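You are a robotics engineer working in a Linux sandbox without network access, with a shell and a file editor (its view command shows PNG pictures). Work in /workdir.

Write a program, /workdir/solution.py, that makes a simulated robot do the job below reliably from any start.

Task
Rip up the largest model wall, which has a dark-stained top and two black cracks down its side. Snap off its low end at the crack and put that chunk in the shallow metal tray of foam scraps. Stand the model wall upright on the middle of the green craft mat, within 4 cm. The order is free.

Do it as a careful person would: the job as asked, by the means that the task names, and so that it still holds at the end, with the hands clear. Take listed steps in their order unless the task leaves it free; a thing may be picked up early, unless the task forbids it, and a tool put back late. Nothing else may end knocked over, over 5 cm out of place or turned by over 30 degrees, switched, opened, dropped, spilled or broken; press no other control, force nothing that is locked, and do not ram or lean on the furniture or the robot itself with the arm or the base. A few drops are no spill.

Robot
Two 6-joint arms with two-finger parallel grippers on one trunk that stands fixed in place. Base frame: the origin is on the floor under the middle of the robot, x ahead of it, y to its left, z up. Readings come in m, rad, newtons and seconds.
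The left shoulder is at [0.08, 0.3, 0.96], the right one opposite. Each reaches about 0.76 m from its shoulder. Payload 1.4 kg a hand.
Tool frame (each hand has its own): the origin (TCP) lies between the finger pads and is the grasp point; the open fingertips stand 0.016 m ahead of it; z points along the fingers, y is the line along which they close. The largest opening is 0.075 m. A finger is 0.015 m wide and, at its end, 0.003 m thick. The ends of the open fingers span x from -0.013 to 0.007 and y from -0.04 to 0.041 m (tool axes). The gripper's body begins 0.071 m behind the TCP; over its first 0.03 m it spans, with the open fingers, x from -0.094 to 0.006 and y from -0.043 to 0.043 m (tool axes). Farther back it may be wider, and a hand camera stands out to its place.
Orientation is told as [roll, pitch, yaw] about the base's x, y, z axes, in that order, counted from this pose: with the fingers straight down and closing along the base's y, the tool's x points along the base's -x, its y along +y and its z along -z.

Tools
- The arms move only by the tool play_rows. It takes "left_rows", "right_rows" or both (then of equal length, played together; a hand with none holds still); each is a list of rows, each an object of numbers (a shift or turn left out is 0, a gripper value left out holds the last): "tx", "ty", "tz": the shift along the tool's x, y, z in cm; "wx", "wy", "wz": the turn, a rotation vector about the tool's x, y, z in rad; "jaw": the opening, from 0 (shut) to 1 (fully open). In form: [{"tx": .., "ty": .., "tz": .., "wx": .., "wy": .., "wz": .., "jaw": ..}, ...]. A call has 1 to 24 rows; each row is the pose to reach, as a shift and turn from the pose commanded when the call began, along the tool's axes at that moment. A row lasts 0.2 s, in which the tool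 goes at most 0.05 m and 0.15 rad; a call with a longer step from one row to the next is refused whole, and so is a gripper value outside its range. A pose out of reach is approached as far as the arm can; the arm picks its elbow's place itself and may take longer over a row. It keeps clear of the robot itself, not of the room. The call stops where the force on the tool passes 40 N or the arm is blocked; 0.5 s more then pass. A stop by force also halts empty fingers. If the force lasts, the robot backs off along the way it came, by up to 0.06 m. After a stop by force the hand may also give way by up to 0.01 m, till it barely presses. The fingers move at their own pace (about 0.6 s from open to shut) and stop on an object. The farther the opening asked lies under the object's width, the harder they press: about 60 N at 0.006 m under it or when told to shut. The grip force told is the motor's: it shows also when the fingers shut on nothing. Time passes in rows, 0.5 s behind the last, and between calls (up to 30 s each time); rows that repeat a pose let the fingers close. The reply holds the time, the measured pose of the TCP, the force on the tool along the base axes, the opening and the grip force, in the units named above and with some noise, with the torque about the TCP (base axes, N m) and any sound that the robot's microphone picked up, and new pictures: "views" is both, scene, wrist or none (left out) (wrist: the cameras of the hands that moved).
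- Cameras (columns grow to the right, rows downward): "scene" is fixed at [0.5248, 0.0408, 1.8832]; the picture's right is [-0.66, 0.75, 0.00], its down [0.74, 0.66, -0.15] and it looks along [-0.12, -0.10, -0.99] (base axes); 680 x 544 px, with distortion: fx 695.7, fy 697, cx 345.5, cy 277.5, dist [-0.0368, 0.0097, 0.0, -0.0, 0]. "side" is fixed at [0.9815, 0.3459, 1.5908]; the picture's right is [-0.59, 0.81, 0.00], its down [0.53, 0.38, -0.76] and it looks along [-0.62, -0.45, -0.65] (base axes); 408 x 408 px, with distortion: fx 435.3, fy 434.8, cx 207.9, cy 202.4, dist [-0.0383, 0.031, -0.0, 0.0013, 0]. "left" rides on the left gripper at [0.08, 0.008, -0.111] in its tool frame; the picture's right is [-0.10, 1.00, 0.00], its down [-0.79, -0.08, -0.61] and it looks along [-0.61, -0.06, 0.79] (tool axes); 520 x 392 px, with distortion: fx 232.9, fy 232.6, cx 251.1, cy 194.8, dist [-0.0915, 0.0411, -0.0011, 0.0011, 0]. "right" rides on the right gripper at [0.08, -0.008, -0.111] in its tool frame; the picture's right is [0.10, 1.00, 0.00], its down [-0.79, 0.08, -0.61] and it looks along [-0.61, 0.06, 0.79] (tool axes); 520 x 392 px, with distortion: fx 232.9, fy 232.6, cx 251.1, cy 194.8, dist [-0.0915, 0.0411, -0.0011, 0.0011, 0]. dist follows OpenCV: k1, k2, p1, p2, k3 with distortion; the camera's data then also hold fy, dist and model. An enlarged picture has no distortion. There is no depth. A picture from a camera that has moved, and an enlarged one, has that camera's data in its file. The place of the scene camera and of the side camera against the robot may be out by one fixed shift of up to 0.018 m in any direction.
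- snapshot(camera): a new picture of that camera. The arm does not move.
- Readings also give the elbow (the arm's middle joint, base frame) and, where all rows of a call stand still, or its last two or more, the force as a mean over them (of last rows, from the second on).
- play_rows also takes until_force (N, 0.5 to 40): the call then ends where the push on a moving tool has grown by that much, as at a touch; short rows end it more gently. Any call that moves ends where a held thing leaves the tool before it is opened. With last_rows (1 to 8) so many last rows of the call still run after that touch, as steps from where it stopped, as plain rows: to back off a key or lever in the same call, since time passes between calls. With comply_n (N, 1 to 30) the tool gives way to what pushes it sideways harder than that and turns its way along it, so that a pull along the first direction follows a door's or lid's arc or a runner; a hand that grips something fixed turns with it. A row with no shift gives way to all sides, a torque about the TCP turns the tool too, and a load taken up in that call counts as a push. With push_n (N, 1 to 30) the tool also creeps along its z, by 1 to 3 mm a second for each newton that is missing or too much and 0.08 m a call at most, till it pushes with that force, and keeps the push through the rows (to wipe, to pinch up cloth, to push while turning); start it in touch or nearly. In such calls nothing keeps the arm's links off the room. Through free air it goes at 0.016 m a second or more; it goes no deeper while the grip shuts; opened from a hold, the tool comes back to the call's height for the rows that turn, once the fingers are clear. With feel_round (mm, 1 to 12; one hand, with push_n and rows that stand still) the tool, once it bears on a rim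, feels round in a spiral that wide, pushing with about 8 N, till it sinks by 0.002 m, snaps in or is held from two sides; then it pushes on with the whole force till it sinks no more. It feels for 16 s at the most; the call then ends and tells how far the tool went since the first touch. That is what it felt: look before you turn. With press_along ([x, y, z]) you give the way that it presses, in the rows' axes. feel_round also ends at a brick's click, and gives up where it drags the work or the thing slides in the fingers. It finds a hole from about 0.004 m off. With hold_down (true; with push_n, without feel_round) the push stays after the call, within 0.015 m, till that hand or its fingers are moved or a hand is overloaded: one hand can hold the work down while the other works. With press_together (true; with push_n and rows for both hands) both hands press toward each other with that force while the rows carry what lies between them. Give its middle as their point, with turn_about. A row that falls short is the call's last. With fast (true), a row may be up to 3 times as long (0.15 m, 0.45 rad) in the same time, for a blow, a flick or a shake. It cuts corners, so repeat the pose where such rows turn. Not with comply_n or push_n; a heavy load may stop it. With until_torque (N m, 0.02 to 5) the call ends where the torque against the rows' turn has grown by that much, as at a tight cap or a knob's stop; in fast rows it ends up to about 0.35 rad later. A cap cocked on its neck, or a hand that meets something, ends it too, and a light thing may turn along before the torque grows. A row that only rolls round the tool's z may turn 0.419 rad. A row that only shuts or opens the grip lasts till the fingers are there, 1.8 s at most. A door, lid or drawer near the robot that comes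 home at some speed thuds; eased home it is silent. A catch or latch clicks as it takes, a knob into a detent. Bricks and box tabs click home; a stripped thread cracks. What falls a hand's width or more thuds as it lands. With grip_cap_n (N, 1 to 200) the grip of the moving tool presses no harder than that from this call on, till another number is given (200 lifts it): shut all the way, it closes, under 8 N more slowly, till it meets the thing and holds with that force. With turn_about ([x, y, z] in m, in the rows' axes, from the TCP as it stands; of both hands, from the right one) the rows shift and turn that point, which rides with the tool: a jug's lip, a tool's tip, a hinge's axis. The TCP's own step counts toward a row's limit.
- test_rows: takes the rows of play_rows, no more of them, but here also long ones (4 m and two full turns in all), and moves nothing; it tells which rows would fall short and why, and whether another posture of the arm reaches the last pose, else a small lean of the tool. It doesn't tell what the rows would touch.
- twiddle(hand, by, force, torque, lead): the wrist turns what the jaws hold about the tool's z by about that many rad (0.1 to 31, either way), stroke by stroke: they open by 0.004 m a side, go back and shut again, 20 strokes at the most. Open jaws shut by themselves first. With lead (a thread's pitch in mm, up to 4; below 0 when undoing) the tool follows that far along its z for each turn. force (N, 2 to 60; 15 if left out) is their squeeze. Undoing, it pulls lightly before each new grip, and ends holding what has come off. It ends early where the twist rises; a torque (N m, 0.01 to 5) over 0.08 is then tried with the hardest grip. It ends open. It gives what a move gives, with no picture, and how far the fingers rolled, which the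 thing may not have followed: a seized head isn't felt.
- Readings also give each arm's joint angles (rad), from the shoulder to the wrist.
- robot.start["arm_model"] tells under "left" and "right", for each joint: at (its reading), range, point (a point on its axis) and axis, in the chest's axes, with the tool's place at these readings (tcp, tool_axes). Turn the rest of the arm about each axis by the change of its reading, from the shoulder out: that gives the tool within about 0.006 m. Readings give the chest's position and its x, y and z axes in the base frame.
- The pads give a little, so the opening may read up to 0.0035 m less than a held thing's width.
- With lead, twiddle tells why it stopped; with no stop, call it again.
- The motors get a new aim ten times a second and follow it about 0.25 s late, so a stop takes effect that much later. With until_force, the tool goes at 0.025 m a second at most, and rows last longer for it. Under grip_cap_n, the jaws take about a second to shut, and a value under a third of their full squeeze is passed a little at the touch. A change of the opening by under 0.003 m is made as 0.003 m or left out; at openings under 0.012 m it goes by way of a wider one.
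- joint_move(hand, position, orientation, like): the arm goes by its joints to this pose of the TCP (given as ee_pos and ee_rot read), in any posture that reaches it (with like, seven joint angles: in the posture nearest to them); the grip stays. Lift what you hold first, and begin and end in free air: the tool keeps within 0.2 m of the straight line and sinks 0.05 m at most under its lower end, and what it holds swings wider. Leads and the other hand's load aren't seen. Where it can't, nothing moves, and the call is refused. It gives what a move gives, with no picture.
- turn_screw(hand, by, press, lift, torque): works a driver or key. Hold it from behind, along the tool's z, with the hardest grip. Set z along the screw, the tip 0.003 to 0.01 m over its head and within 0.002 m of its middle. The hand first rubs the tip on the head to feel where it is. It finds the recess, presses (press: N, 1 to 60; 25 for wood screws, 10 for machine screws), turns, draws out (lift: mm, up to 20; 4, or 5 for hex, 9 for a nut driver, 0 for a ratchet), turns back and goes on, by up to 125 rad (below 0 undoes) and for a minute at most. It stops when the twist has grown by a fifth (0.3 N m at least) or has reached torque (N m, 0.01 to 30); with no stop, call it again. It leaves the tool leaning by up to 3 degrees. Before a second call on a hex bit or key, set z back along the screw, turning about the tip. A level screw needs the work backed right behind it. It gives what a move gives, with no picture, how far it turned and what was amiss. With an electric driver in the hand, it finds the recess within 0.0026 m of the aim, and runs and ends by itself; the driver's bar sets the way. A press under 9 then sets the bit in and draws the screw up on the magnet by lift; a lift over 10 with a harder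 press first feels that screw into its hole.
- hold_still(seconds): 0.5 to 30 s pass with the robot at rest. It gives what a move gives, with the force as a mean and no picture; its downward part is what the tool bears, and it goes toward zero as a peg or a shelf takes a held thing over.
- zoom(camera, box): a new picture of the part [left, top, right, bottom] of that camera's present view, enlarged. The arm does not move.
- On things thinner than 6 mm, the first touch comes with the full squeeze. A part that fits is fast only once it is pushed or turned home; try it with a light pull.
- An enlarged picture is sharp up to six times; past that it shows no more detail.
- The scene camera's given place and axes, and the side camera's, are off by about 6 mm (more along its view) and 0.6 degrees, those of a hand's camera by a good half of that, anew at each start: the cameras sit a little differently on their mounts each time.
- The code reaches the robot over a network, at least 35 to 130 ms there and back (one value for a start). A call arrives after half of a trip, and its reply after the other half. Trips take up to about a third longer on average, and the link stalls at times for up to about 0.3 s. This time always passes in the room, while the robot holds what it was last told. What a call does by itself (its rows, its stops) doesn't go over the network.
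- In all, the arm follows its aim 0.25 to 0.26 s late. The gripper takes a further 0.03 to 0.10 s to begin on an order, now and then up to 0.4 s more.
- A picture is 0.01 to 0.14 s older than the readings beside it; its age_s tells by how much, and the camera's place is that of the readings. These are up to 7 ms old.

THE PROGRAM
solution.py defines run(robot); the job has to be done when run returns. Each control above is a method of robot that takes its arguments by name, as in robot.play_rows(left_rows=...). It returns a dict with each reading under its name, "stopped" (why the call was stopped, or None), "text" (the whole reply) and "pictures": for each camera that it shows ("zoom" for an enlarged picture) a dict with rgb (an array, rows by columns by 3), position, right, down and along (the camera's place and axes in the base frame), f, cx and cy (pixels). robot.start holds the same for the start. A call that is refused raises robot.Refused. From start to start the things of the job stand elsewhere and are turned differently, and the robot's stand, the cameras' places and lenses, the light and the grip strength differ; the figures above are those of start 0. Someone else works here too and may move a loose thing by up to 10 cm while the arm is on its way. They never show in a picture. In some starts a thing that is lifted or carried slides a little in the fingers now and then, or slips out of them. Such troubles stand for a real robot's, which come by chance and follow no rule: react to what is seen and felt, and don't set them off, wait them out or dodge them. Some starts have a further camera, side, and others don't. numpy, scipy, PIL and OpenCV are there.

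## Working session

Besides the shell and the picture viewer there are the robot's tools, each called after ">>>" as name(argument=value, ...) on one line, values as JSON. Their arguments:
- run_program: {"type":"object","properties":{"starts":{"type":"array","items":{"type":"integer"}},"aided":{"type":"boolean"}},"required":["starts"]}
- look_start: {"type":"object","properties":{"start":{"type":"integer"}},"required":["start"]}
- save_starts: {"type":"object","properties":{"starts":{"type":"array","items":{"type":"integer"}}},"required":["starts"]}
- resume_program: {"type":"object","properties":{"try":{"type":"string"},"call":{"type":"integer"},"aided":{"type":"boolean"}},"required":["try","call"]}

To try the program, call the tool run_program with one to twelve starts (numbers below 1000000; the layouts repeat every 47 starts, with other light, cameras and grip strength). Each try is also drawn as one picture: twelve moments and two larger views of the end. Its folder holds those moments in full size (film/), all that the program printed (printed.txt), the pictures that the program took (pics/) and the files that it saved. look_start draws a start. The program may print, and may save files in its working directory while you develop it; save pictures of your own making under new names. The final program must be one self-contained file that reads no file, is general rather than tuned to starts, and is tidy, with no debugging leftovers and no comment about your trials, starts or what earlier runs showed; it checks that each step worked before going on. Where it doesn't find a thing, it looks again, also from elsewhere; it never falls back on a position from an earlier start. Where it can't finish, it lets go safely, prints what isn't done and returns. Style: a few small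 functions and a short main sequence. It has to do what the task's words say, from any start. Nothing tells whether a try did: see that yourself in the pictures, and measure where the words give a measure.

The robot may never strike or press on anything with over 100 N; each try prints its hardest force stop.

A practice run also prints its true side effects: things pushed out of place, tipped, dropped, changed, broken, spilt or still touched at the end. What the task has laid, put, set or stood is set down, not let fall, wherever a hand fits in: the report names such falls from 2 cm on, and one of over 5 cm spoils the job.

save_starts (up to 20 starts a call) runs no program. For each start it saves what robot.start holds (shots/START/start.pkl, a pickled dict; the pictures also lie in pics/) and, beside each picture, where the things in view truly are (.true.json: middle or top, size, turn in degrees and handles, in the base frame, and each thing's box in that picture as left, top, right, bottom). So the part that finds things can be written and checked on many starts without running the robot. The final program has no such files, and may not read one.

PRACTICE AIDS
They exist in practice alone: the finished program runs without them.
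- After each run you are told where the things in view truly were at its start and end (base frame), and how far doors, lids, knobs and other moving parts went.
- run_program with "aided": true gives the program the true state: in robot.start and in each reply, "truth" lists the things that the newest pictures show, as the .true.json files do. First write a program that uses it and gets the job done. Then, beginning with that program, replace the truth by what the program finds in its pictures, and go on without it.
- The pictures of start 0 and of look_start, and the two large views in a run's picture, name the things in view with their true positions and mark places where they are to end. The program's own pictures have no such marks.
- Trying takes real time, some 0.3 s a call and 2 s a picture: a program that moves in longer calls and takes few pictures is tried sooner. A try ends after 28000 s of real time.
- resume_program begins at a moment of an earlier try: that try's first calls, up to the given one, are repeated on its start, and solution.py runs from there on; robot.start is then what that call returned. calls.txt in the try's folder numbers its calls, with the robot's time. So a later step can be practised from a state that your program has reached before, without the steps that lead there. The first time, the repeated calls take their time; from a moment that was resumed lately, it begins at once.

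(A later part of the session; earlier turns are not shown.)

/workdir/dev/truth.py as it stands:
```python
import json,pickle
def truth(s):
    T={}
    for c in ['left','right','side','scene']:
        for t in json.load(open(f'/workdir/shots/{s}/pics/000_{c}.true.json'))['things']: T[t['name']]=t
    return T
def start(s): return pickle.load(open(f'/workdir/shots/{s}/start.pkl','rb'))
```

>>> run_program(starts=[100,101,102,103,104,105,106,107])

```text
start 100: the program ran to its end; ended at 143 s after 113 calls; force stops 0; side effects: none; picture: runs/064_start100/film.png
truly, at the start (base frame, m): cracked wall end middle [0.432, -0.046, 0.88], turned 170.0 degrees; scrap tray middle [0.474, 0.175, 0.871], turned -11.0 degrees; model wall middle [0.369, -0.035, 0.895], turned 170.0 degrees; middle of the craft mat top [0.562, -0.204, 0.863], turned 90.0 degrees; foam offcut middle [0.441, 0.192, 0.869], turned -101.0 degrees; black paint bottle middle [0.4, 0.3, 0.909], turned 65.0 degrees; foam offcut middle [0.441, 0.161, 0.869], turned -101.0 degrees; lid middle [0.4, 0.3, 0.953], turned 65.0 degrees; dryer heat switch middle [0.481, -0.374, 0.902], slid to 0.01 (shut 0.0, open 0.02); red paint brush middle [0.359, -0.182, 0.867], turned 91.0 degrees; white paint bottle middle [0.408, 0.358, 0.909], turned 77.0 degrees; foam offcut middle [0.511, 0.157, 0.869], turned -101.0 degrees; foam offcut middle [0.38, 0.082, 0.861], turned 140.0 degrees; lid middle [0.408, 0.358, 0.953], turned 77.0 degrees; dryer speed switch middle [0.487, -0.426, 0.91], slid to 0.0 (shut 0.0, open 0.02); small model wall middle [0.52, 0.33, 0.889], turned -84.0 degrees
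truly, at the end (base frame, m): cracked wall end middle [0.465, 0.176, 0.881], turned -4.0 degrees; scrap tray middle [0.474, 0.175, 0.871], turned -11.0 degrees; model wall middle [0.562, -0.191, 0.895], turned 177.0 degrees; middle of the craft mat top [0.562, -0.204, 0.863], turned 90.0 degrees; lid middle [0.408, 0.358, 0.953], turned 77.0 degrees; lid middle [0.4, 0.3, 0.953], turned 65.0 degrees; lid middle [0.4, 0.416, 0.953], turned 89.0 degrees; white paint bottle middle [0.408, 0.358, 0.909], turned 77.0 degrees; black paint bottle middle [0.4, 0.3, 0.909], turned 65.0 degrees; grey paint bottle middle [0.4, 0.416, 0.909], turned 89.0 degrees; lid middle [0.408, 0.474, 0.953], turned 101.0 degrees; umber paint bottle middle [0.408, 0.474, 0.909], turned 101.0 degrees; lid middle [0.4, 0.532, 0.953], turned 113.0 degrees; dryer heat switch middle [0.481, -0.374, 0.902], slid to 0.01 (shut 0.0, open 0.02); dryer speed switch middle [0.487, -0.426, 0.91], slid to 0.0 (shut 0.0, open 0.02); ochre paint bottle middle [0.4, 0.532, 0.909], turned 113.0 degrees
truly, parts that move: dryer heat switch slides from 0 (shut) to 20 (open) mm: 10 at the start, 10 to 10 on the way, 10 at the end; dryer speed switch slides from 0 (shut) to 20 (open) mm: 0 at the start, 0 to 0 on the way, 0 at the end
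mat 0.55 [ 570 -210  863] [ 0  0 98]
wall 0.95 [378 -47 863] [  0   0 171]
plan right [ 0 30  0  0]
  right eye 0.88 [367 -38 860] [  1  -2 173]
  right eye 0.88 [366 -37 860] [  1  -1 172]
wall 0.97 [ 420 -111  863] [  0   0 -89]
  right eye 0.90 [416 -91 861] [  2   2 -88]
  right eye 0.86 [417 -93 862] [  3   2 -88]
  left eye 0.87 [ 411 -114  868] [  3  -2 -97]
  left eye 0.82 [ 410 -112  870] [  4  -2 -96]
  left eye 0.81 [ 409 -114  870] [  4  -3 -96]
  left eye 0.82 [ 409 -115  871] [  4  -4 -95]
   !! 81.4 ['left', 'right'] ['heard: pop']
  lifted 13 rise 26
  drawn 36 0.0358
tray 0.93 [484 164 881] [  0   0 168]
hand [466 167 888] [180  25 170]
  tray eye 0.68 [476 174 883] [  0   0 165]
chunk 0.42 [474 169 863] [  0   0 -14]
wall 0.98 [ 421 -111  863] [  0   0 -89]
plan right [ 0 30  0  0]
  right eye 0.92 [415 -93 860] [  1   2 -87]
  right eye 0.90 [415 -93 861] [  1   2 -87]
wall 0.97 [ 573 -203  863] [  0   0 178]

start 101: the program ran to its end; ended at 273 s after 193 calls; force stops 0; side effects: none; picture: runs/064_start101/film.png
truly, at the start (base frame, m): cracked wall end middle [0.607, -0.113, 0.88], turned -168.0 degrees; scrap tray middle [0.585, 0.242, 0.871], turned 6.0 degrees; model wall middle [0.544, -0.125, 0.895], turned -168.0 degrees; middle of the craft mat top [0.662, -0.154, 0.863], turned 90.0 degrees; dryer heat switch middle [0.581, -0.324, 0.902], slid to 0.01 (shut 0.0, open 0.02); red paint brush middle [0.459, -0.132, 0.867], turned 91.0 degrees; black paint bottle middle [0.5, 0.35, 0.909], turned 65.0 degrees; lid middle [0.5, 0.35, 0.953], turned 65.0 degrees; white paint bottle middle [0.508, 0.408, 0.909], turned 77.0 degrees; lid middle [0.508, 0.408, 0.953], turned 77.0 degrees; foam offcut middle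 [0.549, 0.248, 0.869], turned -84.0 degrees; grey paint bottle middle [0.5, 0.466, 0.909], turned 89.0 degrees; hair dryer middle [0.637, -0.369, 0.9], turned 6.0 degrees; lid middle [0.5, 0.466, 0.953], turned 89.0 degrees; foam offcut middle [0.557, 0.219, 0.869], turned -84.0 degrees; umber paint bottle middle [0.508, 0.524, 0.909], turned 101.0 degrees
truly, at the end (base frame, m): cracked wall end middle [0.575, 0.24, 0.881], turned 11.0 degrees; scrap tray middle [0.586, 0.242, 0.871], turned 6.0 degrees; model wall middle [0.506, -0.05, 0.895], turned -87.0 degrees; middle of the craft mat top [0.662, -0.154, 0.863], turned 90.0 degrees; lid middle [0.5, 0.35, 0.953], turned 65.0 degrees; lid middle [0.508, 0.408, 0.953], turned 77.0 degrees; lid middle [0.5, 0.466, 0.953], turned 89.0 degrees; black paint bottle middle [0.5, 0.35, 0.909], turned 65.0 degrees; white paint bottle middle [0.508, 0.408, 0.909], turned 77.0 degrees; grey paint bottle middle [0.5, 0.466, 0.909], turned 89.0 degrees; lid middle [0.508, 0.524, 0.953], turned 101.0 degrees; umber paint bottle middle [0.508, 0.524, 0.909], turned 101.0 degrees; lid middle [0.5, 0.582, 0.953], turned 113.0 degrees; dryer heat switch middle [0.581, -0.324, 0.902], slid to 0.01 (shut 0.0, open 0.02); dryer speed switch middle [0.587, -0.376, 0.91], slid to 0.0 (shut 0.0, open 0.02); foam offcut middle [0.549, 0.248, 0.869], turned -84.0 degrees
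truly, parts that move: dryer heat switch slides from 0 (shut) to 20 (open) mm: 10 at the start, 10 to 10 on the way, 10 at the end; dryer speed switch slides from 0 (shut) to 20 (open) mm: 0 at the start, 0 to 0 on the way, 0 at the end
mat 0.49 [ 655 -155  863] [ 0  0 98]
wall 0.96 [ 542 -133  863] [   0    1 -168]
plan right [ 0 30  0  0]
  right eye 0.92 [ 555 -115  878] [   2    5 -168]
wall 0.96 [ 542 -133  863] [   0    1 -168]
  right eye 0.90 [ 559 -113  878] [   1    6 -168]
  right eye 0.89 [ 556 -112  876] [   1    6 -168]
   !! 29.9 ['right'] ["right hand out of reach, approached as far as the arm can: row 20 (row 20: the arm can't take that pose from this posture; short by 0.003 m and 0.087 rad)"]
wall 0.96 [498 -65 863] [  0   1 -99]
plan right [ 0 45  0  0]
  right eye 0.86 [522 -41 871] [  7   3 -99]
  right eye 0.85 [518 -42 872] [   8    3 -100]
wall 0.96 [494 -60 863] [  0   0 -87]
plan right [ 0 45  0  0]
  right eye 0.83 [526 -29 870] [  9   3 -88]
  right eye 0.77 [523 -31 872] [ 12   3 -89]
   !! 86.6 ['right'] ['right hand out of reach, approached as far as the arm can: row 4 (row 4: joint 4 at its end (1 is at the shoulder); short by 0.004 m and 0.0 rad)']
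wall 0.96 [497 -58 863] [  0   0 -87]
  right eye 0.79 [524 -44 877] [  7  -2 -85]
  right eye 0.86 [524 -39 874] [  7  -1 -86]
  left eye 0.88 [501 -52 866] [-11  -1 -89]
  left eye 0.87 [505 -51 869] [-11  -2 -88]
  left eye 0.83 [505 -52 870] [-11  -3 -88]
  left eye 0.83 [506 -53 870] [-10  -3 -88]
   !! 158.7 ['left', 'right'] ['heard: pop']
  lifted 19 rise 84
  drawn 32 0.0359
tray 0.72 [581 241 881] [0 0 8]
hand [563 238 888] [ 180   25 -170]
  tray eye 0.64 [587 244 873] [0 0 5]
chunk 0.51 [570 222 863] [0 0 8]
wall 0.97 [502 -55 863] [  0   1 -87]
plan right [ 0 55  0  0]
  right eye 0.76 [535 -33 873] [  9   1 -87]
  right eye 0.36 [534 -44 875] [  5   4 -90]
Trouble: the wall is not where it was
wall 0.97 [502 -55 863] [  0   1 -87]
plan right [ 0 55  0  0]
  right eye 0.77 [534 -33 873] [  8   1 -86]
  right eye 0.42 [538 -50 874] [  9   1 -89]
Trouble: the wall is not where it was
wall 0.97 [502 -55 863] [  0   1 -87]
plan right [ 0 55  0  0]
  right eye 0.78 [534 -33 874] [  8   1 -86]
  right eye 0.40 [535 -48 874] [  6   2 -89]
Trouble: the wall is not where it was
wall 0.97 [502 -55 863] [  0   1 -87]
plan right [ 0 55  0  0]
  right eye 0.83 [533 -38 874] [  7   0 -86]
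  right eye 0.39 [529 -35 873] [  2   4 -87]
Trouble: the wall is not where it was
wall 0.97 [502 -55 863] [  0   1 -87]
plan right [ 0 55  0  0]
  right eye 0.78 [535 -34 874] [  9   1 -87]
  right eye 0.42 [532 -26 875] [  4   7 -88]
Trouble: the wall is not where it was
Not done: stand the wall on the middle of the mat

start 102: the program ran to its end; ended at 167 s after 131 calls; force stops 0; side effects: none; picture: runs/064_start102/film.png
truly, at the start (base frame, m): cracked wall end middle [0.528, -0.005, 0.88], turned -77.0 degrees; scrap tray middle [0.523, 0.24, 0.871], turned -75.0 degrees; model wall middle [0.543, -0.067, 0.895], turned -77.0 degrees; middle of the craft mat top [0.662, -0.154, 0.863], turned 90.0 degrees; dryer heat switch middle [0.581, -0.324, 0.902], slid to 0.01 (shut 0.0, open 0.02); red paint brush middle [0.459, -0.132, 0.867], turned 91.0 degrees; foam offcut middle [0.496, 0.264, 0.869], turned -165.0 degrees; black paint bottle middle [0.5, 0.35, 0.909], turned 65.0 degrees; dryer speed switch middle [0.587, -0.376, 0.91], slid to 0.0 (shut 0.0, open 0.02); lid middle [0.5, 0.35, 0.953], turned 65.0 degrees; foam offcut middle [0.524, 0.277, 0.869], turned -165.0 degrees; white paint bottle middle [0.508, 0.408, 0.909], turned 77.0 degrees; lid middle [0.508, 0.408, 0.953], turned 77.0 degrees; foam offcut middle [0.523, 0.199, 0.869], turned -165.0 degrees; grey paint bottle middle [0.5, 0.466, 0.909], turned 89.0 degrees; hair dryer middle [0.637, -0.369, 0.9], turned 6.0 degrees
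truly, at the end (base frame, m): cracked wall end middle [0.523, 0.232, 0.881], turned 71.0 degrees; scrap tray middle [0.523, 0.24, 0.871], turned -75.0 degrees; model wall middle [0.651, -0.145, 0.895], turned -179.0 degrees; middle of the craft mat top [0.662, -0.154, 0.863], turned 90.0 degrees; lid middle [0.5, 0.35, 0.953], turned 65.0 degrees; lid middle [0.508, 0.408, 0.953], turned 77.0 degrees; black paint bottle middle [0.5, 0.35, 0.909], turned 65.0 degrees; lid middle [0.5, 0.466, 0.953], turned 89.0 degrees; white paint bottle middle [0.508, 0.408, 0.909], turned 77.0 degrees; grey paint bottle middle [0.5, 0.466, 0.909], turned 89.0 degrees; foam offcut middle [0.496, 0.264, 0.869], turned -165.0 degrees; lid middle [0.508, 0.524, 0.953], turned 101.0 degrees; foam offcut middle [0.524, 0.277, 0.869], turned -165.0 degrees; umber paint bottle middle [0.508, 0.524, 0.909], turned 101.0 degrees; lid middle [0.5, 0.582, 0.953], turned 113.0 degrees; dryer speed switch middle [0.587, -0.376, 0.91], slid to 0.0 (shut 0.0, open 0.02)
truly, parts that move: dryer heat switch slides from 0 (shut) to 20 (open) mm: 10 at the start, 10 to 10 on the way, 10 at the end; dryer speed switch slides from 0 (shut) to 20 (open) mm: 0 at the start, 0 to 0 on the way, 0 at the end
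mat 0.51 [ 680 -155  863] [ 0  0 96]
wall 0.97 [565 -70 863] [  0   0 -76]
plan left [180  55   0   0]
  left eye 0.90 [548 -78 864] [  2  -2 -77]
  left eye 0.85 [546 -76 867] [  2  -2 -77]
wall 0.97 [535 -60 863] [  0   1 -86]
  right eye 0.82 [508 -55 863] [ -2   1 -87]
wall 0.97 [535 -60 863] [  0   1 -86]
  right eye 0.90 [509 -51 858] [ -1   2 -89]
  right eye 0.89 [510 -53 860] [  0   1 -88]
  left eye 0.89 [517 -62 862] [  3   0 -88]
  left eye 0.85 [515 -62 864] [  2   0 -89]
  left eye 0.81 [514 -64 864] [  2  -1 -89]
  left eye 0.81 [513 -67 864] [  2  -1 -89]
   !! 100.9 ['left', 'right'] ['heard: pop']
  lifted 17 rise 82
  drawn 36 0.0361
tray 0.79 [544 241 881] [  0   0 104]
hand [538 224 888] [-180   25 -110]
  tray eye 0.62 [526 240 882] [  0   0 104]
chunk 0.63 [540 226 863] [ 0  0 -3]
wall 0.98 [535 -60 863] [  0   0 -87]
plan right [ 0 45  0  0]
  right eye 0.88 [509 -49 857] [  0   2 -90]
  right eye 0.90 [511 -51 860] [  0   2 -89]
wall 0.97 [ 677 -150  863] [   0    1 -178]

start 103: the program ran to its end; ended at 151 s after 118 calls; force stops 0; side effects: none; picture: runs/064_start103/film.png
truly, at the start (base frame, m): cracked wall end middle [0.565, -0.118, 0.88], turned 166.0 degrees; scrap tray middle [0.566, 0.191, 0.871], turned 167.0 degrees; model wall middle [0.503, -0.102, 0.895], turned 166.0 degrees; middle of the craft mat top [0.612, -0.204, 0.863], turned 90.0 degrees; red paint brush middle [0.409, -0.182, 0.867], turned 91.0 degrees; black paint bottle middle [0.45, 0.3, 0.909], turned 65.0 degrees; dryer heat switch middle [0.531, -0.374, 0.902], slid to 0.01 (shut 0.0, open 0.02); lid middle [0.45, 0.3, 0.953], turned 65.0 degrees; white paint bottle middle [0.458, 0.358, 0.909], turned 77.0 degrees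; lid middle [0.458, 0.358, 0.953], turned 77.0 degrees; grey paint bottle middle [0.45, 0.416, 0.909], turned 89.0 degrees; dryer speed switch middle [0.537, -0.426, 0.91], slid to 0.0 (shut 0.0, open 0.02); lid middle [0.45, 0.416, 0.953], turned 89.0 degrees; umber paint bottle middle [0.458, 0.474, 0.909], turned 101.0 degrees; craft mat middle [0.612, -0.204, 0.861], turned 90.0 degrees; lid middle [0.458, 0.474, 0.953], turned 101.0 degrees
truly, at the end (base frame, m): cracked wall end middle [0.554, 0.194, 0.881], turned -8.0 degrees; scrap tray middle [0.566, 0.191, 0.871], turned 167.0 degrees; model wall middle [0.605, -0.188, 0.895], turned 179.0 degrees; middle of the craft mat top [0.612, -0.204, 0.863], turned 90.0 degrees; lid middle [0.458, 0.358, 0.953], turned 77.0 degrees; lid middle [0.45, 0.416, 0.953], turned 89.0 degrees; lid middle [0.45, 0.3, 0.953], turned 65.0 degrees; white paint bottle middle [0.458, 0.358, 0.909], turned 77.0 degrees; grey paint bottle middle [0.45, 0.416, 0.909], turned 89.0 degrees; black paint bottle middle [0.45, 0.3, 0.909], turned 65.0 degrees; lid middle [0.458, 0.474, 0.953], turned 101.0 degrees; umber paint bottle middle [0.458, 0.474, 0.909], turned 101.0 degrees; lid middle [0.45, 0.532, 0.953], turned 113.0 degrees; ochre paint bottle middle [0.45, 0.532, 0.909], turned 113.0 degrees; dryer heat switch middle [0.531, -0.374, 0.902], slid to 0.01 (shut 0.0, open 0.02); red paint brush middle [0.409, -0.182, 0.867], turned 91.0 degrees
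truly, parts that move: dryer heat switch slides from 0 (shut) to 20 (open) mm: 10 at the start, 10 to 10 on the way, 10 at the end; dryer speed switch slides from 0 (shut) to 20 (open) mm: 0 at the start, 0 to 0 on the way, 0 at the end
mat 0.56 [ 620 -220  863] [ 0  0 96]
wall 0.96 [ 514 -126  863] [  0   0 167]
plan right [ 0 30  0  0]
  right eye 0.87 [ 503 -102  857] [  0  -1 167]
wall 0.96 [ 514 -126  863] [  0   0 167]
  right eye 0.90 [ 501 -102  858] [  0  -1 167]
  right eye 0.86 [ 502 -104  860] [ -2  -2 167]
wall 0.97 [ 473 -121  863] [  0   0 -87]
  right eye 0.91 [465 -88 864] [  1   4 -88]
  right eye 0.89 [465 -90 864] [  1   4 -88]
  left eye 0.87 [ 464 -109  870] [  1  -2 -91]
  left eye 0.82 [ 465 -107  870] [  2  -2 -91]
  left eye 0.82 [ 463 -109  871] [  2  -2 -91]
  left eye 0.79 [ 461 -112  872] [  1  -4 -91]
   !! 89.6 ['left', 'right'] ['heard: pop']
  lifted 13 rise 31
  drawn 36 0.036
tray 0.77 [576 170 881] [  0   0 168]
hand [558 173 888] [180  25 170]
  tray eye 0.58 [566 191 884] [  0   0 165]
chunk 0.57 [563 176 863] [  0   0 -13]
wall 0.98 [ 475 -122  863] [  0   0 -89]
plan right [ 0 30  0  0]
  right eye 0.90 [465 -87 861] [  1   4 -89]
  right eye 0.87 [466 -88 862] [  1   4 -90]
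wall 0.97 [ 619 -212  863] [  0   1 180]

start 104: the program ran to its end; ended at 195 s after 145 calls; force stops 0; side effects: none; picture: runs/064_start104/film.png
truly, at the start (base frame, m): cracked wall end middle [0.522, -0.094, 0.88], turned 10.0 degrees; scrap tray middle [0.609, 0.253, 0.871], turned -87.0 degrees; model wall middle [0.585, -0.083, 0.895], turned 10.0 degrees; middle of the craft mat top [0.662, -0.154, 0.863], turned 90.0 degrees; red paint brush middle [0.459, -0.132, 0.867], turned 91.0 degrees; black paint bottle middle [0.5, 0.35, 0.909], turned 65.0 degrees; lid middle [0.5, 0.35, 0.953], turned 65.0 degrees; white paint bottle middle [0.508, 0.408, 0.909], turned 77.0 degrees; lid middle [0.508, 0.408, 0.953], turned 77.0 degrees; grey paint bottle middle [0.5, 0.466, 0.909], turned 89.0 degrees; hair dryer middle [0.637, -0.369, 0.9], turned 6.0 degrees; lid middle [0.5, 0.466, 0.953], turned 89.0 degrees; foam offcut middle [0.588, 0.282, 0.869], turned -177.0 degrees; craft mat middle [0.662, -0.154, 0.861], turned 90.0 degrees; umber paint bottle middle [0.508, 0.524, 0.909], turned 101.0 degrees; foam offcut middle [0.6, 0.213, 0.869], turned -177.0 degrees
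truly, at the end (base frame, m): cracked wall end middle [0.603, 0.25, 0.881], turned 47.0 degrees; scrap tray middle [0.607, 0.254, 0.871], turned -88.0 degrees; model wall middle [0.66, -0.156, 0.895], turned 177.0 degrees; middle of the craft mat top [0.662, -0.154, 0.863], turned 90.0 degrees; lid middle [0.5, 0.35, 0.953], turned 65.0 degrees; lid middle [0.508, 0.408, 0.953], turned 77.0 degrees; lid middle [0.5, 0.466, 0.953], turned 89.0 degrees; black paint bottle middle [0.5, 0.35, 0.909], turned 65.0 degrees; white paint bottle middle [0.508, 0.408, 0.909], turned 77.0 degrees; grey paint bottle middle [0.5, 0.466, 0.909], turned 89.0 degrees; lid middle [0.508, 0.524, 0.953], turned 101.0 degrees; umber paint bottle middle [0.508, 0.524, 0.909], turned 101.0 degrees; lid middle [0.5, 0.582, 0.953], turned 113.0 degrees; dryer heat switch middle [0.581, -0.324, 0.902], slid to 0.01 (shut 0.0, open 0.02); dryer speed switch middle [0.587, -0.376, 0.91], slid to 0.0 (shut 0.0, open 0.02); ochre paint bottle middle [0.5, 0.582, 0.909], turned 113.0 degrees
truly, parts that move: dryer heat switch slides from 0 (shut) to 20 (open) mm: 10 at the start, 10 to 10 on the way, 10 at the end; dryer speed switch slides from 0 (shut) to 20 (open) mm: 0 at the start, 0 to 0 on the way, 0 at the end
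mat 0.47 [ 660 -180  863] [ 0  0 96]
wall 0.98 [ 588 -104  863] [0 0 9]
plan left [180  55  20   0]
  left eye 0.85 [593 -71 853] [ 3  0 11]
wall 0.98 [ 588 -104  863] [0 0 9]
  left eye 0.78 [589 -73 852] [ 2  2 10]
  left eye 0.68 [593 -72 853] [ 4  0 12]
wall 0.98 [520 -67 863] [  0  -1 -88]
  right eye 0.83 [523 -29 866] [  5   4 -85]
wall 0.98 [520 -67 863] [  0  -1 -88]
  right eye 0.90 [522 -40 869] [  4   1 -84]
  right eye 0.84 [522 -42 868] [  4   1 -83]
  left eye 0.86 [513 -45 854] [ -5   1 -87]
  left eye 0.84 [515 -46 855] [ -5   0 -86]
  left eye 0.83 [516 -48 856] [ -5   0 -86]
  left eye 0.84 [518 -49 857] [ -5   0 -86]
   !! 106.8 ['left', 'right'] ['heard: pop']
  lifted 17 rise 70
  drawn 33 0.0359
tray 0.84 [618 228 881] [ 0  0 92]
hand [606 214 888] [-180   35 -130]
  tray eye 0.55 [610 258 875] [ 0  0 92]
chunk 0.66 [611 241 863] [  0   0 -40]
wall 0.98 [521 -64 863] [  0  -1 -85]
plan right [ 0 45  0  0]
  right eye 0.85 [524 -28 866] [  5   4 -83]
  right eye 0.84 [524 -28 867] [  5   4 -84]
wall 0.97 [ 659 -167  863] [  0  -1 176]
plan right [ 0 45  0  0]
  right eye 0.86 [ 660 -142  864] [  0  -1 180]
  right eye 0.83 [ 659 -143  866] [  -1    0 -180]
wall 0.97 [ 662 -180  863] [  0  -1 177]

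start 105: the program ran to its end; ended at 188 s after 163 calls; force stops 0; side effects: none; picture: runs/064_start105/film.png
truly, at the start (base frame, m): cracked wall end middle [0.597, -0.09, 0.88], turned -60.0 degrees; scrap tray middle [0.546, 0.197, 0.871], turned -178.0 degrees; model wall middle [0.629, -0.146, 0.895], turned -60.0 degrees; middle of the craft mat top [0.612, -0.204, 0.863], turned 90.0 degrees; red paint brush middle [0.409, -0.182, 0.867], turned 91.0 degrees; black paint bottle middle [0.45, 0.3, 0.909], turned 65.0 degrees; dryer heat switch middle [0.531, -0.374, 0.902], slid to 0.01 (shut 0.0, open 0.02); lid middle [0.45, 0.3, 0.953], turned 65.0 degrees; white paint bottle middle [0.458, 0.358, 0.909], turned 77.0 degrees; lid middle [0.458, 0.358, 0.953], turned 77.0 degrees; grey paint bottle middle [0.45, 0.416, 0.909], turned 89.0 degrees; dryer speed switch middle [0.537, -0.426, 0.91], slid to 0.0 (shut 0.0, open 0.02); lid middle [0.45, 0.416, 0.953], turned 89.0 degrees; foam offcut middle [0.506, 0.207, 0.869], turned 92.0 degrees; umber paint bottle middle [0.458, 0.474, 0.909], turned 101.0 degrees; craft mat middle [0.612, -0.204, 0.861], turned 90.0 degrees
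truly, at the end (base frame, m): cracked wall end middle [0.608, -0.057, 0.867], turned 111.0 degrees; scrap tray middle [0.546, 0.197, 0.871], turned -178.0 degrees; model wall middle [0.608, -0.19, 0.895], turned 177.0 degrees; middle of the craft mat top [0.612, -0.204, 0.863], turned 90.0 degrees; lid middle [0.458, 0.358, 0.953], turned 77.0 degrees; lid middle [0.45, 0.416, 0.953], turned 89.0 degrees; lid middle [0.45, 0.3, 0.953], turned 65.0 degrees; white paint bottle middle [0.458, 0.358, 0.909], turned 77.0 degrees; grey paint bottle middle [0.45, 0.416, 0.909], turned 89.0 degrees; black paint bottle middle [0.45, 0.3, 0.909], turned 65.0 degrees; lid middle [0.458, 0.474, 0.953], turned 101.0 degrees; umber paint bottle middle [0.458, 0.474, 0.909], turned 101.0 degrees; lid middle [0.45, 0.532, 0.953], turned 113.0 degrees; ochre paint bottle middle [0.45, 0.532, 0.909], turned 113.0 degrees; dryer heat switch middle [0.531, -0.374, 0.902], slid to 0.01 (shut 0.0, open 0.02); red paint brush middle [0.409, -0.182, 0.867], turned 91.0 degrees
truly, parts that move: dryer heat switch slides from 0 (shut) to 20 (open) mm: 10 at the start, 10 to 10 on the way, 10 at the end; dryer speed switch slides from 0 (shut) to 20 (open) mm: 0 at the start, 0 to 0 on the way, 0 at the end
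6 [ 476 -140  861] [  2  -4 -91]
  left eye 0.56 [ 469 -136  867] [  2  -5 -93]
  left eye 0.56 [ 471 -134  872] [  4  -6 -90]
  left eye 0.55 [ 474 -134  877] [  4  -9 -88]
   !! 85.8 ['left'] ["left hand out of reach, approached as far as the arm can: row 1 (row 1: the arm can't take that pose from this posture; short by 0.0 m and 0.052 rad)"]
   !! 88.8 ['left'] ["left hand out of reach, approached as far as the arm can: row 1 (row 1: the arm can't take that pose from this posture; short by 0.0 m and 0.07 rad)"]
   !! 91.9 ['left'] ["left hand out of reach, approached as far as the arm can: row 1 (row 1: the arm can't take that pose from this posture; short by 0.0 m and 0.07 rad)"]
   !! 95.0 ['left'] ["left hand out of reach, approached as far as the arm can: row 1 (row 1: the arm can't take that pose from this posture; short by 0.0 m and 0.07 rad)"]
   !! 98.1 ['left'] ["left hand out of reach, approached as far as the arm can: row 1 (row 1: the arm can't take that pose from this posture; short by 0.0 m and 0.052 rad)"]
   !! 101.7 ['left'] ["left hand out of reach, approached as far as the arm can: row 1 (row 1: the arm can't take that pose from this posture; short by 0.0 m and 0.052 rad)"]
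   !! 104.8 ['left'] ["left hand out of reach, approached as far as the arm can: row 1 (row 1: the arm can't take that pose from this posture; short by 0.0 m and 0.087 rad)"]
Trouble: the fingers missed the low end
   !! resync left [-0.014  0.004 -0.056] [5.2, -3.4, -2.9]
mat 0.45 [ 605 -210  863] [ 0  0 96]
wall 0.98 [ 468 -112  863] [  0   0 -87]
plan right [ 0 30  0  0]
  right eye 0.89 [477 -92 860] [  2   3 -85]
  right eye 0.88 [477 -92 861] [  2   3 -85]
wall 0.98 [ 604 -202  863] [  0   0 177]
chunk 0.37 [601 -63 863] [ 0  0 32]
tray 0.81 [547 190 881] [0 0 0]
Trouble: the left hand can't get there
wall 0.98 [ 604 -202  863] [  0   0 177]
chunk 0.65 [602 -64 863] [ 0  0 32]
tray 0.81 [547 190 881] [0 0 0]
Trouble: the left hand can't get there
wall 0.98 [ 604 -202  863] [  0   0 177]
chunk 0.64 [601 -64 863] [ 0  0 32]
tray 0.81 [547 190 881] [0 0 0]
Trouble: the left hand can't get there
wall 0.98 [ 604 -202  863] [  0   0 177]
chunk 0.65 [601 -63 863] [ 0  0 33]
tray 0.82 [547 190 881] [0 0 0]
Trouble: the left hand can't get there
wall 0.98 [ 604 -202  863] [  0   0 177]
chunk 0.65 [608 -64 863] [ 0  0 32]
tray 0.81 [547 190 881] [0 0 0]
Trouble: the left hand can't get there
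Not done: put the chunk in the tray
wall 0.98 [ 604 -202  863] [  0   0 177]

start 106: the program ran to its end; ended at 165 s after 120 calls; force stops 0; side effects: none; picture: runs/064_start106/film.png
truly, at the start (base frame, m): cracked wall end middle [0.358, -0.058, 0.88], turned 3.0 degrees; scrap tray middle [0.482, 0.19, 0.871], turned 35.0 degrees; model wall middle [0.422, -0.055, 0.895], turned 3.0 degrees; middle of the craft mat top [0.612, -0.204, 0.863], turned 90.0 degrees; red paint brush middle [0.409, -0.182, 0.867], turned 91.0 degrees; black paint bottle middle [0.45, 0.3, 0.909], turned 65.0 degrees; dryer heat switch middle [0.531, -0.374, 0.902], slid to 0.01 (shut 0.0, open 0.02); lid middle [0.45, 0.3, 0.953], turned 65.0 degrees; white paint bottle middle [0.458, 0.358, 0.909], turned 77.0 degrees; lid middle [0.458, 0.358, 0.953], turned 77.0 degrees; foam offcut middle [0.447, 0.178, 0.869], turned -55.0 degrees; grey paint bottle middle [0.45, 0.416, 0.909], turned 89.0 degrees; dryer speed switch middle [0.537, -0.426, 0.91], slid to 0.0 (shut 0.0, open 0.02); lid middle [0.45, 0.416, 0.953], turned 89.0 degrees; foam offcut middle [0.468, 0.157, 0.869], turned -55.0 degrees; umber paint bottle middle [0.458, 0.474, 0.909], turned 101.0 degrees
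truly, at the end (base frame, m): cracked wall end middle [0.5, 0.195, 0.869], turned 177.0 degrees; scrap tray middle [0.482, 0.19, 0.871], turned 35.0 degrees; model wall middle [0.605, -0.202, 0.895], turned -177.0 degrees; middle of the craft mat top [0.612, -0.204, 0.863], turned 90.0 degrees; lid middle [0.458, 0.358, 0.953], turned 77.0 degrees; lid middle [0.45, 0.416, 0.953], turned 89.0 degrees; lid middle [0.45, 0.3, 0.953], turned 65.0 degrees; white paint bottle middle [0.458, 0.358, 0.909], turned 77.0 degrees; grey paint bottle middle [0.45, 0.416, 0.909], turned 89.0 degrees; black paint bottle middle [0.45, 0.3, 0.909], turned 65.0 degrees; lid middle [0.458, 0.474, 0.953], turned 101.0 degrees; umber paint bottle middle [0.458, 0.474, 0.909], turned 101.0 degrees; lid middle [0.45, 0.532, 0.953], turned 113.0 degrees; ochre paint bottle middle [0.45, 0.532, 0.909], turned 113.0 degrees; dryer heat switch middle [0.531, -0.374, 0.902], slid to 0.01 (shut 0.0, open 0.02); red paint brush middle [0.409, -0.182, 0.867], turned 91.0 degrees
truly, parts that move: dryer heat switch slides from 0 (shut) to 20 (open) mm: 10 at the start, 10 to 10 on the way, 10 at the end; dryer speed switch slides from 0 (shut) to 20 (open) mm: 0 at the start, 0 to 0 on the way, 0 at the end
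mat 0.49 [ 605 -220  863] [ 0  0 96]
wall 0.96 [420 -72 863] [0 0 3]
plan left [180  45   0   0]
  left eye 0.95 [424 -72 871] [-3 -3  2]
  left eye 0.90 [424 -71 872] [-3 -3  2]
wall 0.97 [ 462 -116  863] [  0   0 -85]
  right eye 0.88 [463 -94 857] [  2   0 -88]
wall 0.97 [ 462 -116  863] [  0   0 -85]
  right eye 0.87 [464 -93 859] [  3   0 -88]
  right eye 0.86 [463 -92 862] [  3   0 -88]
  left eye 0.86 [ 468 -116  874] [  2  -2 -90]
  left eye 0.84 [ 465 -117  874] [  3  -3 -90]
  left eye 0.81 [ 463 -118  876] [  4  -4 -90]
  left eye 0.82 [ 463 -119  877] [  3  -5 -89]
   !! 98.7 ['left', 'right'] ['heard: pop']
  lifted 15 rise 59
  drawn 36 0.0359
tray 0.88 [481 172 881] [ 0  0 36]
hand [467 160 888] [ 180   25 -140]
  tray eye 0.66 [488 182 883] [ 0  0 33]
chunk 0.69 [495 171 863] [ 0  0 41]
wall 0.98 [ 464 -116  863] [  0   0 -87]
plan right [ 0 30  0  0]
  right eye 0.91 [465 -95 858] [  1   0 -90]
  right eye 0.90 [465 -93 860] [  2   0 -90]
wall 0.97 [ 604 -220  863] [   0    0 -177]

start 107: the program ran to its end; ended at 209 s after 175 calls; force stops 0; side effects: wash card was pushed out of place; picture: runs/064_start107/film.png
truly, at the start (base frame, m): cracked wall end middle [0.598, -0.078, 0.88], turned -138.0 degrees; scrap tray middle [0.517, 0.207, 0.871], turned 11.0 degrees; model wall middle [0.55, -0.122, 0.895], turned -138.0 degrees; middle of the craft mat top [0.562, -0.204, 0.863], turned 90.0 degrees; black paint bottle middle [0.4, 0.3, 0.909], turned 65.0 degrees; foam offcut middle [0.48, 0.21, 0.869], turned -79.0 degrees; lid middle [0.4, 0.3, 0.953], turned 65.0 degrees; foam offcut middle [0.491, 0.182, 0.869], turned -79.0 degrees; red paint brush middle [0.359, -0.182, 0.867], turned 91.0 degrees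; white paint bottle middle [0.408, 0.358, 0.909], turned 77.0 degrees; foam offcut middle [0.38, 0.082, 0.861], turned 140.0 degrees; lid middle [0.408, 0.358, 0.953], turned 77.0 degrees; dryer speed switch middle [0.487, -0.426, 0.91], slid to 0.0 (shut 0.0, open 0.02); small model wall middle [0.52, 0.33, 0.889], turned -84.0 degrees; foam offcut middle [0.558, 0.203, 0.869], turned -79.0 degrees; craft mat middle [0.562, -0.204, 0.861], turned 90.0 degrees
truly, at the end (base frame, m): cracked wall end middle [0.536, 0.206, 0.869], turned 142.0 degrees; scrap tray middle [0.518, 0.207, 0.871], turned 11.0 degrees; model wall middle [0.56, -0.189, 0.895], turned 180.0 degrees; middle of the craft mat top [0.562, -0.204, 0.863], turned 90.0 degrees; lid middle [0.408, 0.358, 0.953], turned 77.0 degrees; lid middle [0.4, 0.416, 0.953], turned 89.0 degrees; lid middle [0.4, 0.3, 0.953], turned 65.0 degrees; white paint bottle middle [0.408, 0.358, 0.909], turned 77.0 degrees; lid middle [0.408, 0.474, 0.953], turned 101.0 degrees; grey paint bottle middle [0.4, 0.416, 0.909], turned 89.0 degrees; black paint bottle middle [0.4, 0.3, 0.909], turned 65.0 degrees; umber paint bottle middle [0.408, 0.474, 0.909], turned 101.0 degrees; lid middle [0.4, 0.532, 0.953], turned 113.0 degrees; dryer heat switch middle [0.481, -0.374, 0.902], slid to 0.01 (shut 0.0, open 0.02); dryer speed switch middle [0.487, -0.426, 0.91], slid to 0.0 (shut 0.0, open 0.02); ochre paint bottle middle [0.4, 0.532, 0.909], turned 113.0 degrees
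truly, parts that move: dryer speed switch slides from 0 (shut) to 20 (open) mm: 0 at the start, 0 to 0 on the way, 0 at the end; dryer heat switch slides from 0 (shut) to 20 (open) mm: 10 at the start, 10 to 10 on the way, 10 at the end
mat 0.48 [ 565 -205  863] [ 0  0 98]
wall 0.97 [ 558 -127  863] [   0    0 -137]
plan right [ 0 30  0  0]
  right eye 0.92 [ 555 -116  865] [   1    2 -138]
  right eye 0.89 [ 556 -116  863] [   1    3 -138]
wall 0.97 [ 425 -109  863] [  0   1 -87]
  right eye 0.87 [423 -91 863] [  3   4 -88]
  right eye 0.87 [423 -91 864] [  3   4 -88]
  left eye 0.88 [415 -98 859] [ -5   2 -89]
  left eye 0.85 [418 -97 859] [ -4   2 -89]
  left eye 0.82 [418 -98 861] [ -4   1 -88]
  left eye 0.83 [ 420 -101  861] [ -3   1 -88]
Trouble: the fingers missed the low end
mat 0.48 [ 565 -205  863] [ 0  0 98]
wall 0.98 [ 425 -113  863] [  0   0 -88]
  right eye 0.88 [421 -96 861] [  2   2 -88]
  right eye 0.86 [423 -95 863] [  3   3 -89]
  left eye 0.87 [ 415 -105  856] [ -4   0 -90]
  left eye 0.83 [ 416 -106  859] [ -5   0 -91]
  left eye 0.81 [ 418 -107  859] [ -4   0 -90]
  left eye 0.83 [ 420 -109  860] [ -4  -1 -90]
   !! 153.3 ['left', 'right'] ['heard: pop']
  lifted 15 rise 33
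  drawn 30 0.0356
tray 0.81 [521 203 881] [ 0  0 12]
hand [503 200 888] [ 180   25 -170]
  tray eye 0.66 [518 209 875] [ 0  0 12]
chunk 0.66 [534 194 863] [0 0 9]
wall 0.98 [ 426 -112  863] [  0   0 -89]
plan right [ 0 30  0  0]
  right eye 0.90 [423 -95 861] [  1   3 -90]
  right eye 0.89 [423 -95 861] [  2   3 -90]
wall 0.97 [ 568 -196  863] [   0    1 -179]
```

```bash
cd /workdir; head -16 runs/064_start105/printed.txt | cut -c1-200; ls runs/064_start101/pics | grep png | tr '\n' ' '
```

```text
mat 0.46 [ 605 -210  863] [ 0  0 96]
wall 0.98 [ 625 -157  863] [  0   0 -61]
plan right [ 0 15 30  0]
  right eye 0.89 [ 636 -135  866] [  3   1 -58]
wall 0.98 [ 625 -157  863] [  0   0 -61]
  right eye 0.91 [ 635 -138  865] [  1   1 -58]
  right eye 0.90 [ 634 -139  865] [  1   1 -58]
   !! 35.6 ['right'] ['heard: pop']
wall 0.95 [ 465 -109  863] [  0   0 -89]
  right eye 0.91 [476 -90 863] [  3   3 -87]
  right eye 0.87 [476 -91 864] [  4   3 -88]
  left eye 0.66 [ 476 -140  861] [  2  -4 -91]
  left eye 0.56 [ 469 -136  867] [  2  -5 -93]
  left eye 0.56 [ 471 -134  872] [  4  -6 -90]
  left eye 0.55 [ 474 -134  877] [  4  -9 -88]
   !! 85.8 ['left'] ["left hand out of reach, approached as far as the arm can: row 1 (row 1: the arm can't take that pose from this posture; short by 0.0 m and 0.052 rad)"]
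000_left.png 000_right.png 000_scene.png 000_side.png 006_scene.png 007_right.png 008_left.png 009_scene.png 011_right.png 015_scene.png 017_right.png 019_right.png 040_scene.png 043_right.png 045_right.png 065_scene.png 068_right.png 070_right.png 089_scene.png 091_right.png 094_right.png 100_left.png 103_left.png 109_left.png 112_left.png 159_scene.png 161_left.png 172_scene.png 173_scene.png 175_right.png 178_right.png 183_scene.png 185_right.png 187_right.png 193_scene.png 195_right.png 197_right.png 203_scene.png 205_right.png 207_right.png 213_scene.png 215_right.png 217_right.png 
```

View /workdir/runs/064_start107/film.png

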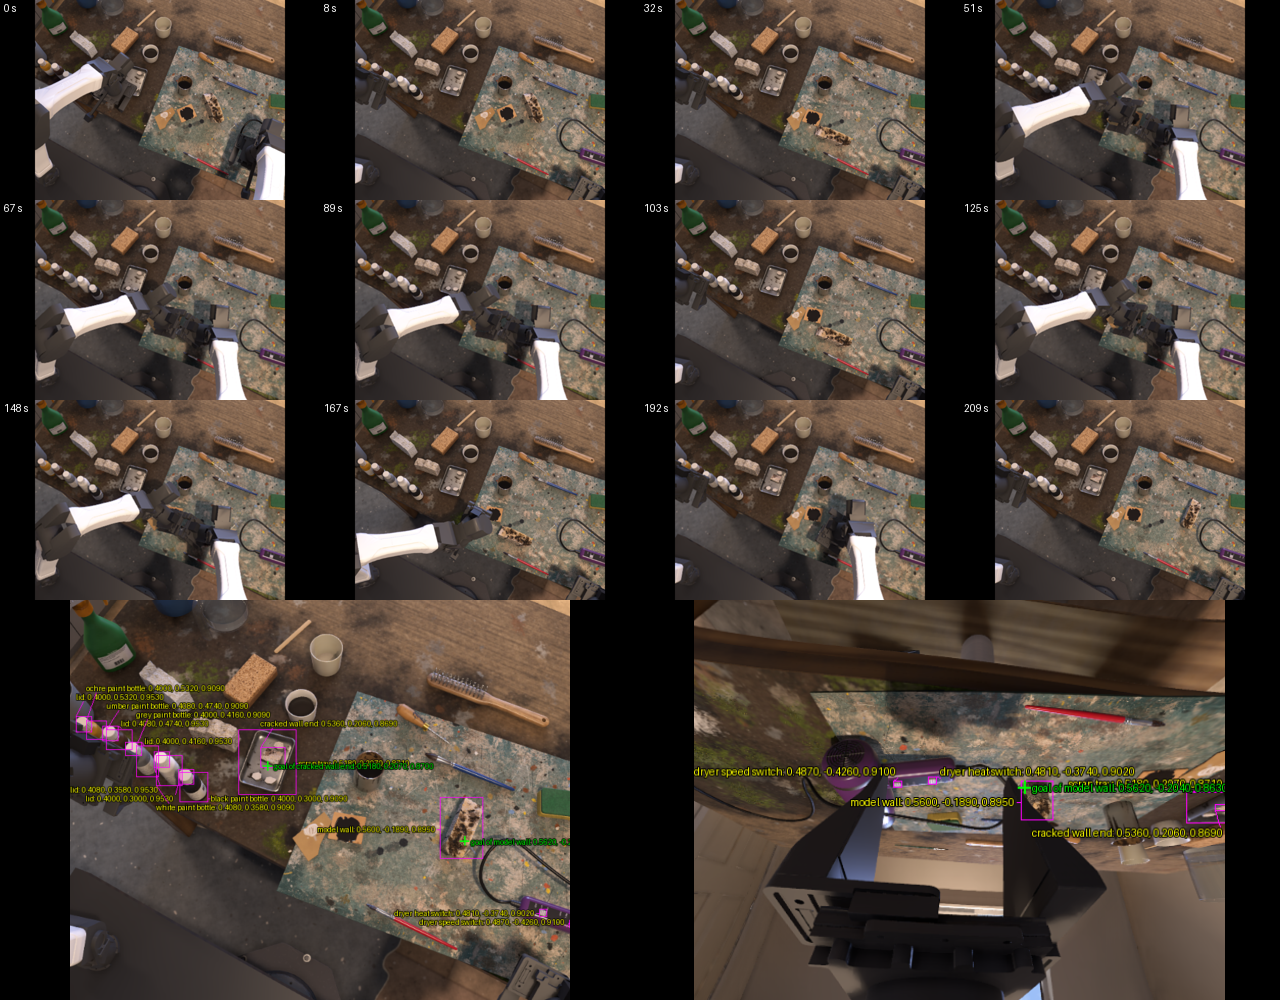

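```bash
cd /workdir && ls runs/064_start107/pics | grep png | tr '\n' ' '; head -36 runs/064_start107/calls.txt | tr '\n' ';'; python3 -c "
import cv2,numpy as np,glob
fs=sorted(glob.glob('runs/064_start107/pics/*_scene.png'))
ims=[cv2.imread(f)[200:440,280:540] for f in (fs[2],fs[3],fs[-1])]
cv2.imwrite('dev/tmp.png',cv2.resize(np.hstack(ims),None,fx=2,fy=2,interpolation=cv2.INTER_CUBIC))"
```

```text
000_left.png 000_right.png 000_scene.png 000_side.png 006_scene.png 007_right.png 008_left.png 009_scene.png 011_right.png 014_right.png 027_scene.png 029_right.png 032_right.png 038_left.png 040_left.png 044_left.png 047_left.png 102_scene.png 103_right.png 104_left.png 105_scene.png 107_right.png 110_right.png 116_left.png 119_left.png 122_left.png 125_left.png 167_scene.png 169_left.png 182_scene.png 183_scene.png 185_right.png 187_right.png 202_scene.png 1 1.8 s play_rows;2 3.4 s play_rows;3 5.1 s play_rows;4 6.7 s play_rows;5 6.8 s snapshot;6 7.5 s snapshot;7 7.5 s snapshot;8 7.6 s snapshot;9 11.8 s play_rows;10 11.9 s snapshot;11 13.6 s play_rows;12 13.7 s snapshot;13 15.9 s play_rows;14 16.7 s play_rows;15 18.4 s play_rows;16 22.6 s play_rows;17 23.8 s play_rows;18 24.6 s play_rows;19 25.4 s play_rows;20 26.8 s play_rows;21 28.1 s play_rows;22 31.7 s play_rows;23 31.8 s snapshot;24 36.5 s play_rows;25 36.6 s snapshot;26 37.7 s play_rows;27 37.8 s snapshot;28 39.4 s play_rows;29 40.2 s play_rows;30 41.9 s play_rows;31 45.9 s play_rows;32 45.9 s snapshot;33 48.1 s play_rows;34 48.1 s snapshot;35 50.1 s play_rows;36 50.9 s play_rows;
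```

View /workdir/dev/tmp.png

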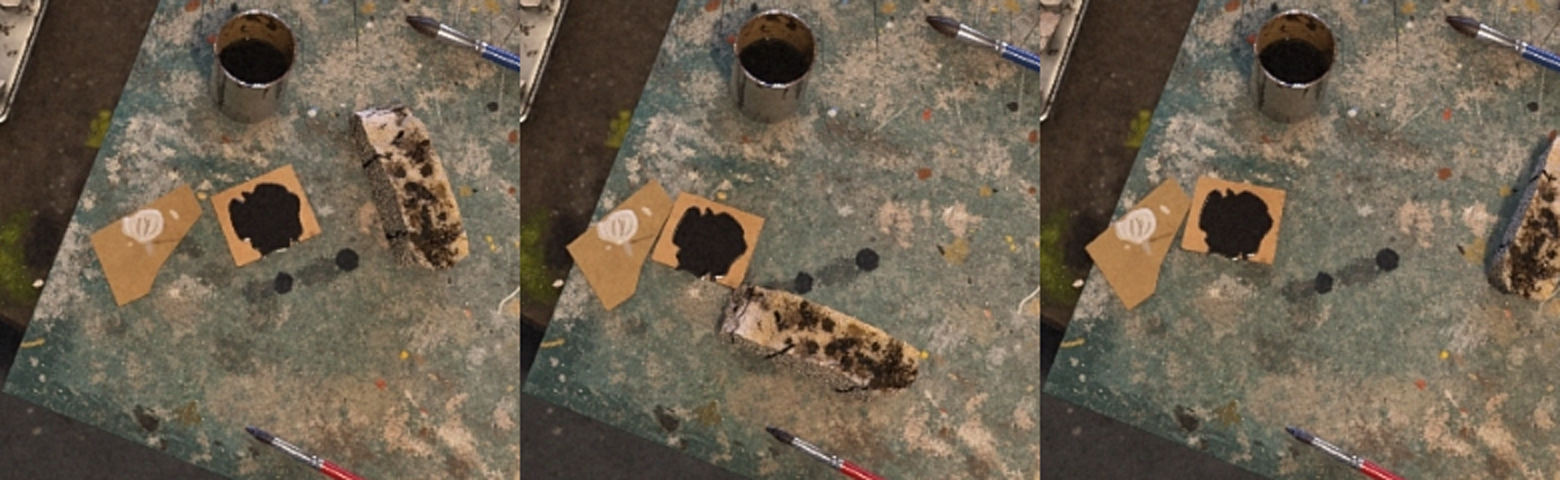

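```bash
cd /workdir && sed -n 12,32p runs/064_start105/calls.txt | tr '\n' ';'; ls runs/064_start105/film runs/064_start105/pics | grep png | head -28| tr '\n' ' '; cat dev/t_planmove.py; python3 - <<'E'
import cv2,numpy as np,glob
r='runs/064_start105/'
f=sorted(glob.glob(r+'film/*.png'))
a=[cv2.imread(x) for x in f[1:4]]
print([x.shape for x in a],f[1:4])
b=[cv2.imread(x) for x in sorted(glob.glob(r+'pics/*_right.png'))[4:5]]
b+=[cv2.imread('runs/064_start101/pics/%s_right.png'%n) for n in ('175','178')]
top=np.hstack([cv2.resize(x,(520,416)) for x in a])
cv2.imwrite('dev/tmp.png',np.vstack([top,np.hstack(b)]))
E
```

```text
12 17.4 s play_rows;13 22.8 s play_rows;14 22.9 s snapshot;15 28.9 s play_rows;16 29.6 s play_rows;17 29.7 s snapshot;18 31.5 s play_rows;19 31.5 s snapshot;20 33.2 s play_rows;21 34.0 s play_rows;22 35.6 s play_rows;23 40.6 s play_rows;24 41.9 s play_rows;25 42.6 s play_rows;26 43.4 s play_rows;27 44.1 s play_rows;28 44.9 s play_rows;29 45.7 s play_rows;30 46.4 s play_rows;31 47.2 s play_rows;32 47.9 s play_rows;00_0s.png 01_15s.png 02_41s.png 03_61s.png 04_86s.png 05_109s.png 06_143s.png 07_169s.png 08_176s.png 09_180s.png 10_185s.png 11_188s.png 000_left.png 000_right.png 000_scene.png 000_side.png 006_scene.png 007_right.png 008_left.png 009_scene.png 013_right.png 017_scene.png 021_right.png 023_right.png 045_scene.png 047_right.png 050_right.png 056_left.png import sys,time,numpy as np,io,contextlib
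sys.path.insert(0,'dev'); sys.path.insert(0,'.')
from truth import *
from solution import *
class R: pass
PARK={a:tool_pose([0.30, 0.36 if a == "left" else -0.36, 1.03], np.pi, deg(25)) for a in('left','right')}
def ms(arm,*G):
    P=[G[0]]
    for g in G[1:]: P+=waypoints(P[-1],g,.03,.2)
    return min(arm.slack(T) for T in P)
def lean(arm,G,h): return round(np.degrees(np.linalg.norm(rotvec(arm.above(G,h)[:3,:3]@G[:3,:3].T))))
def chain(job,W,G,lee):
    out=[]
    for k in range(5):
        if gap(W,G)<0.018 and apart(yaw_of(W),yaw_of(G))<lee: return out
        f=io.StringIO()
        try:
            with contextlib.redirect_stdout(f): arm,g,put=plan_move(job,W,G)
        except Mishap: return out+['FAIL']
        t=f.getvalue()[5:].strip().replace('  ',' ').replace('  ',' ').replace('right ','R').replace('left ','L')
        H=W@g
        a=ms(arm,PARK[arm.side],arm.above(H,HOVER),over(H,CLEAR),H); b=ms(arm,H,*carry_path(H,put),put); c=ms(arm,put,over(put,CLEAR),arm.above(put,.085),PARK[arm.side])
        if lean(arm,H,HOVER): t+=' lean%d'%lean(arm,H,HOVER)
        for n,v in zip('abc',(a,b,c)):
            if v<0.03: t+=' !%s%.2f'%(n,v)
        out.append(t)
        W=standing(G[:3,3],yaw_of(put)+ (np.pi if g[0,0]<0 else 0))
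    return out+['LOOP']
if __name__=='__main__':
  for s in range(47):
    r=R(); r.start=start(s); T=truth(s); job=Job(r)
    m=job.mat=np.array(T['middle of the craft mat']['top']); w=T['model wall']; tr=T['scrap tray']
    W=standing(w['centre'],deg(w['yaw'])); t=time.time()
    G=standing(m+SPOT,SPOT_YAW); L=job.left; Rr=job.right
    P=G@TIPPED@PINCH; H=G@HOLD
    wait=tool_pose(np.r_[m[:2]+[-.13,.23],MAT_Z+.061],deg(190),deg(35))
    tray=standing(tr['centre'],deg(tr['yaw']))
    ways = sorted(itertools.product(deg(np.arange(170, 271, 10)), deg([25, 35, 45])),key=lambda way: abs(np.sin(way[0] - yaw_of(tray))) + way[1])
    goal=next(g for g in (tool_pose(np.r_[tray[:2, 3], TRAY_FLOOR + 0.026] + rot(side * UP) @ [0.012, 0, 0], side, tilt) for side, tilt in ways) if can(job,L,g))
    B=[turned(P,deg(a)*UP,P[:3,3]) for a in(-30,30)]
    v=[ms(Rr,PARK['right'],Rr.above(H,HOVER),over(H,CLEAR),H),ms(L,PARK['left'],L.above(P,.11),L.above(P,HOVER),over(P,.055),P)]+[ms(L,b,moved(b,[0,.03,.04]),wait) for b in B]+[ms(L,wait,moved(goal,LIFT*UP),goal,over(goal,CLEAR),L.above(goal,.1),PARK['left'])]
    print(s,chain(job,W,G,deg(12)),chain(job,G,standing(m+MIDDLE,np.pi),4),np.round(v,2),lean(Rr,H,HOVER),lean(L,P,HOVER),flush=True)
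[(400, 640, 3), (400, 640, 3), (400, 640, 3)] ['runs/064_start105/film/01_15s.png', 'runs/064_start105/film/02_41s.png', 'runs/064_start105/film/03_61s.png']
```

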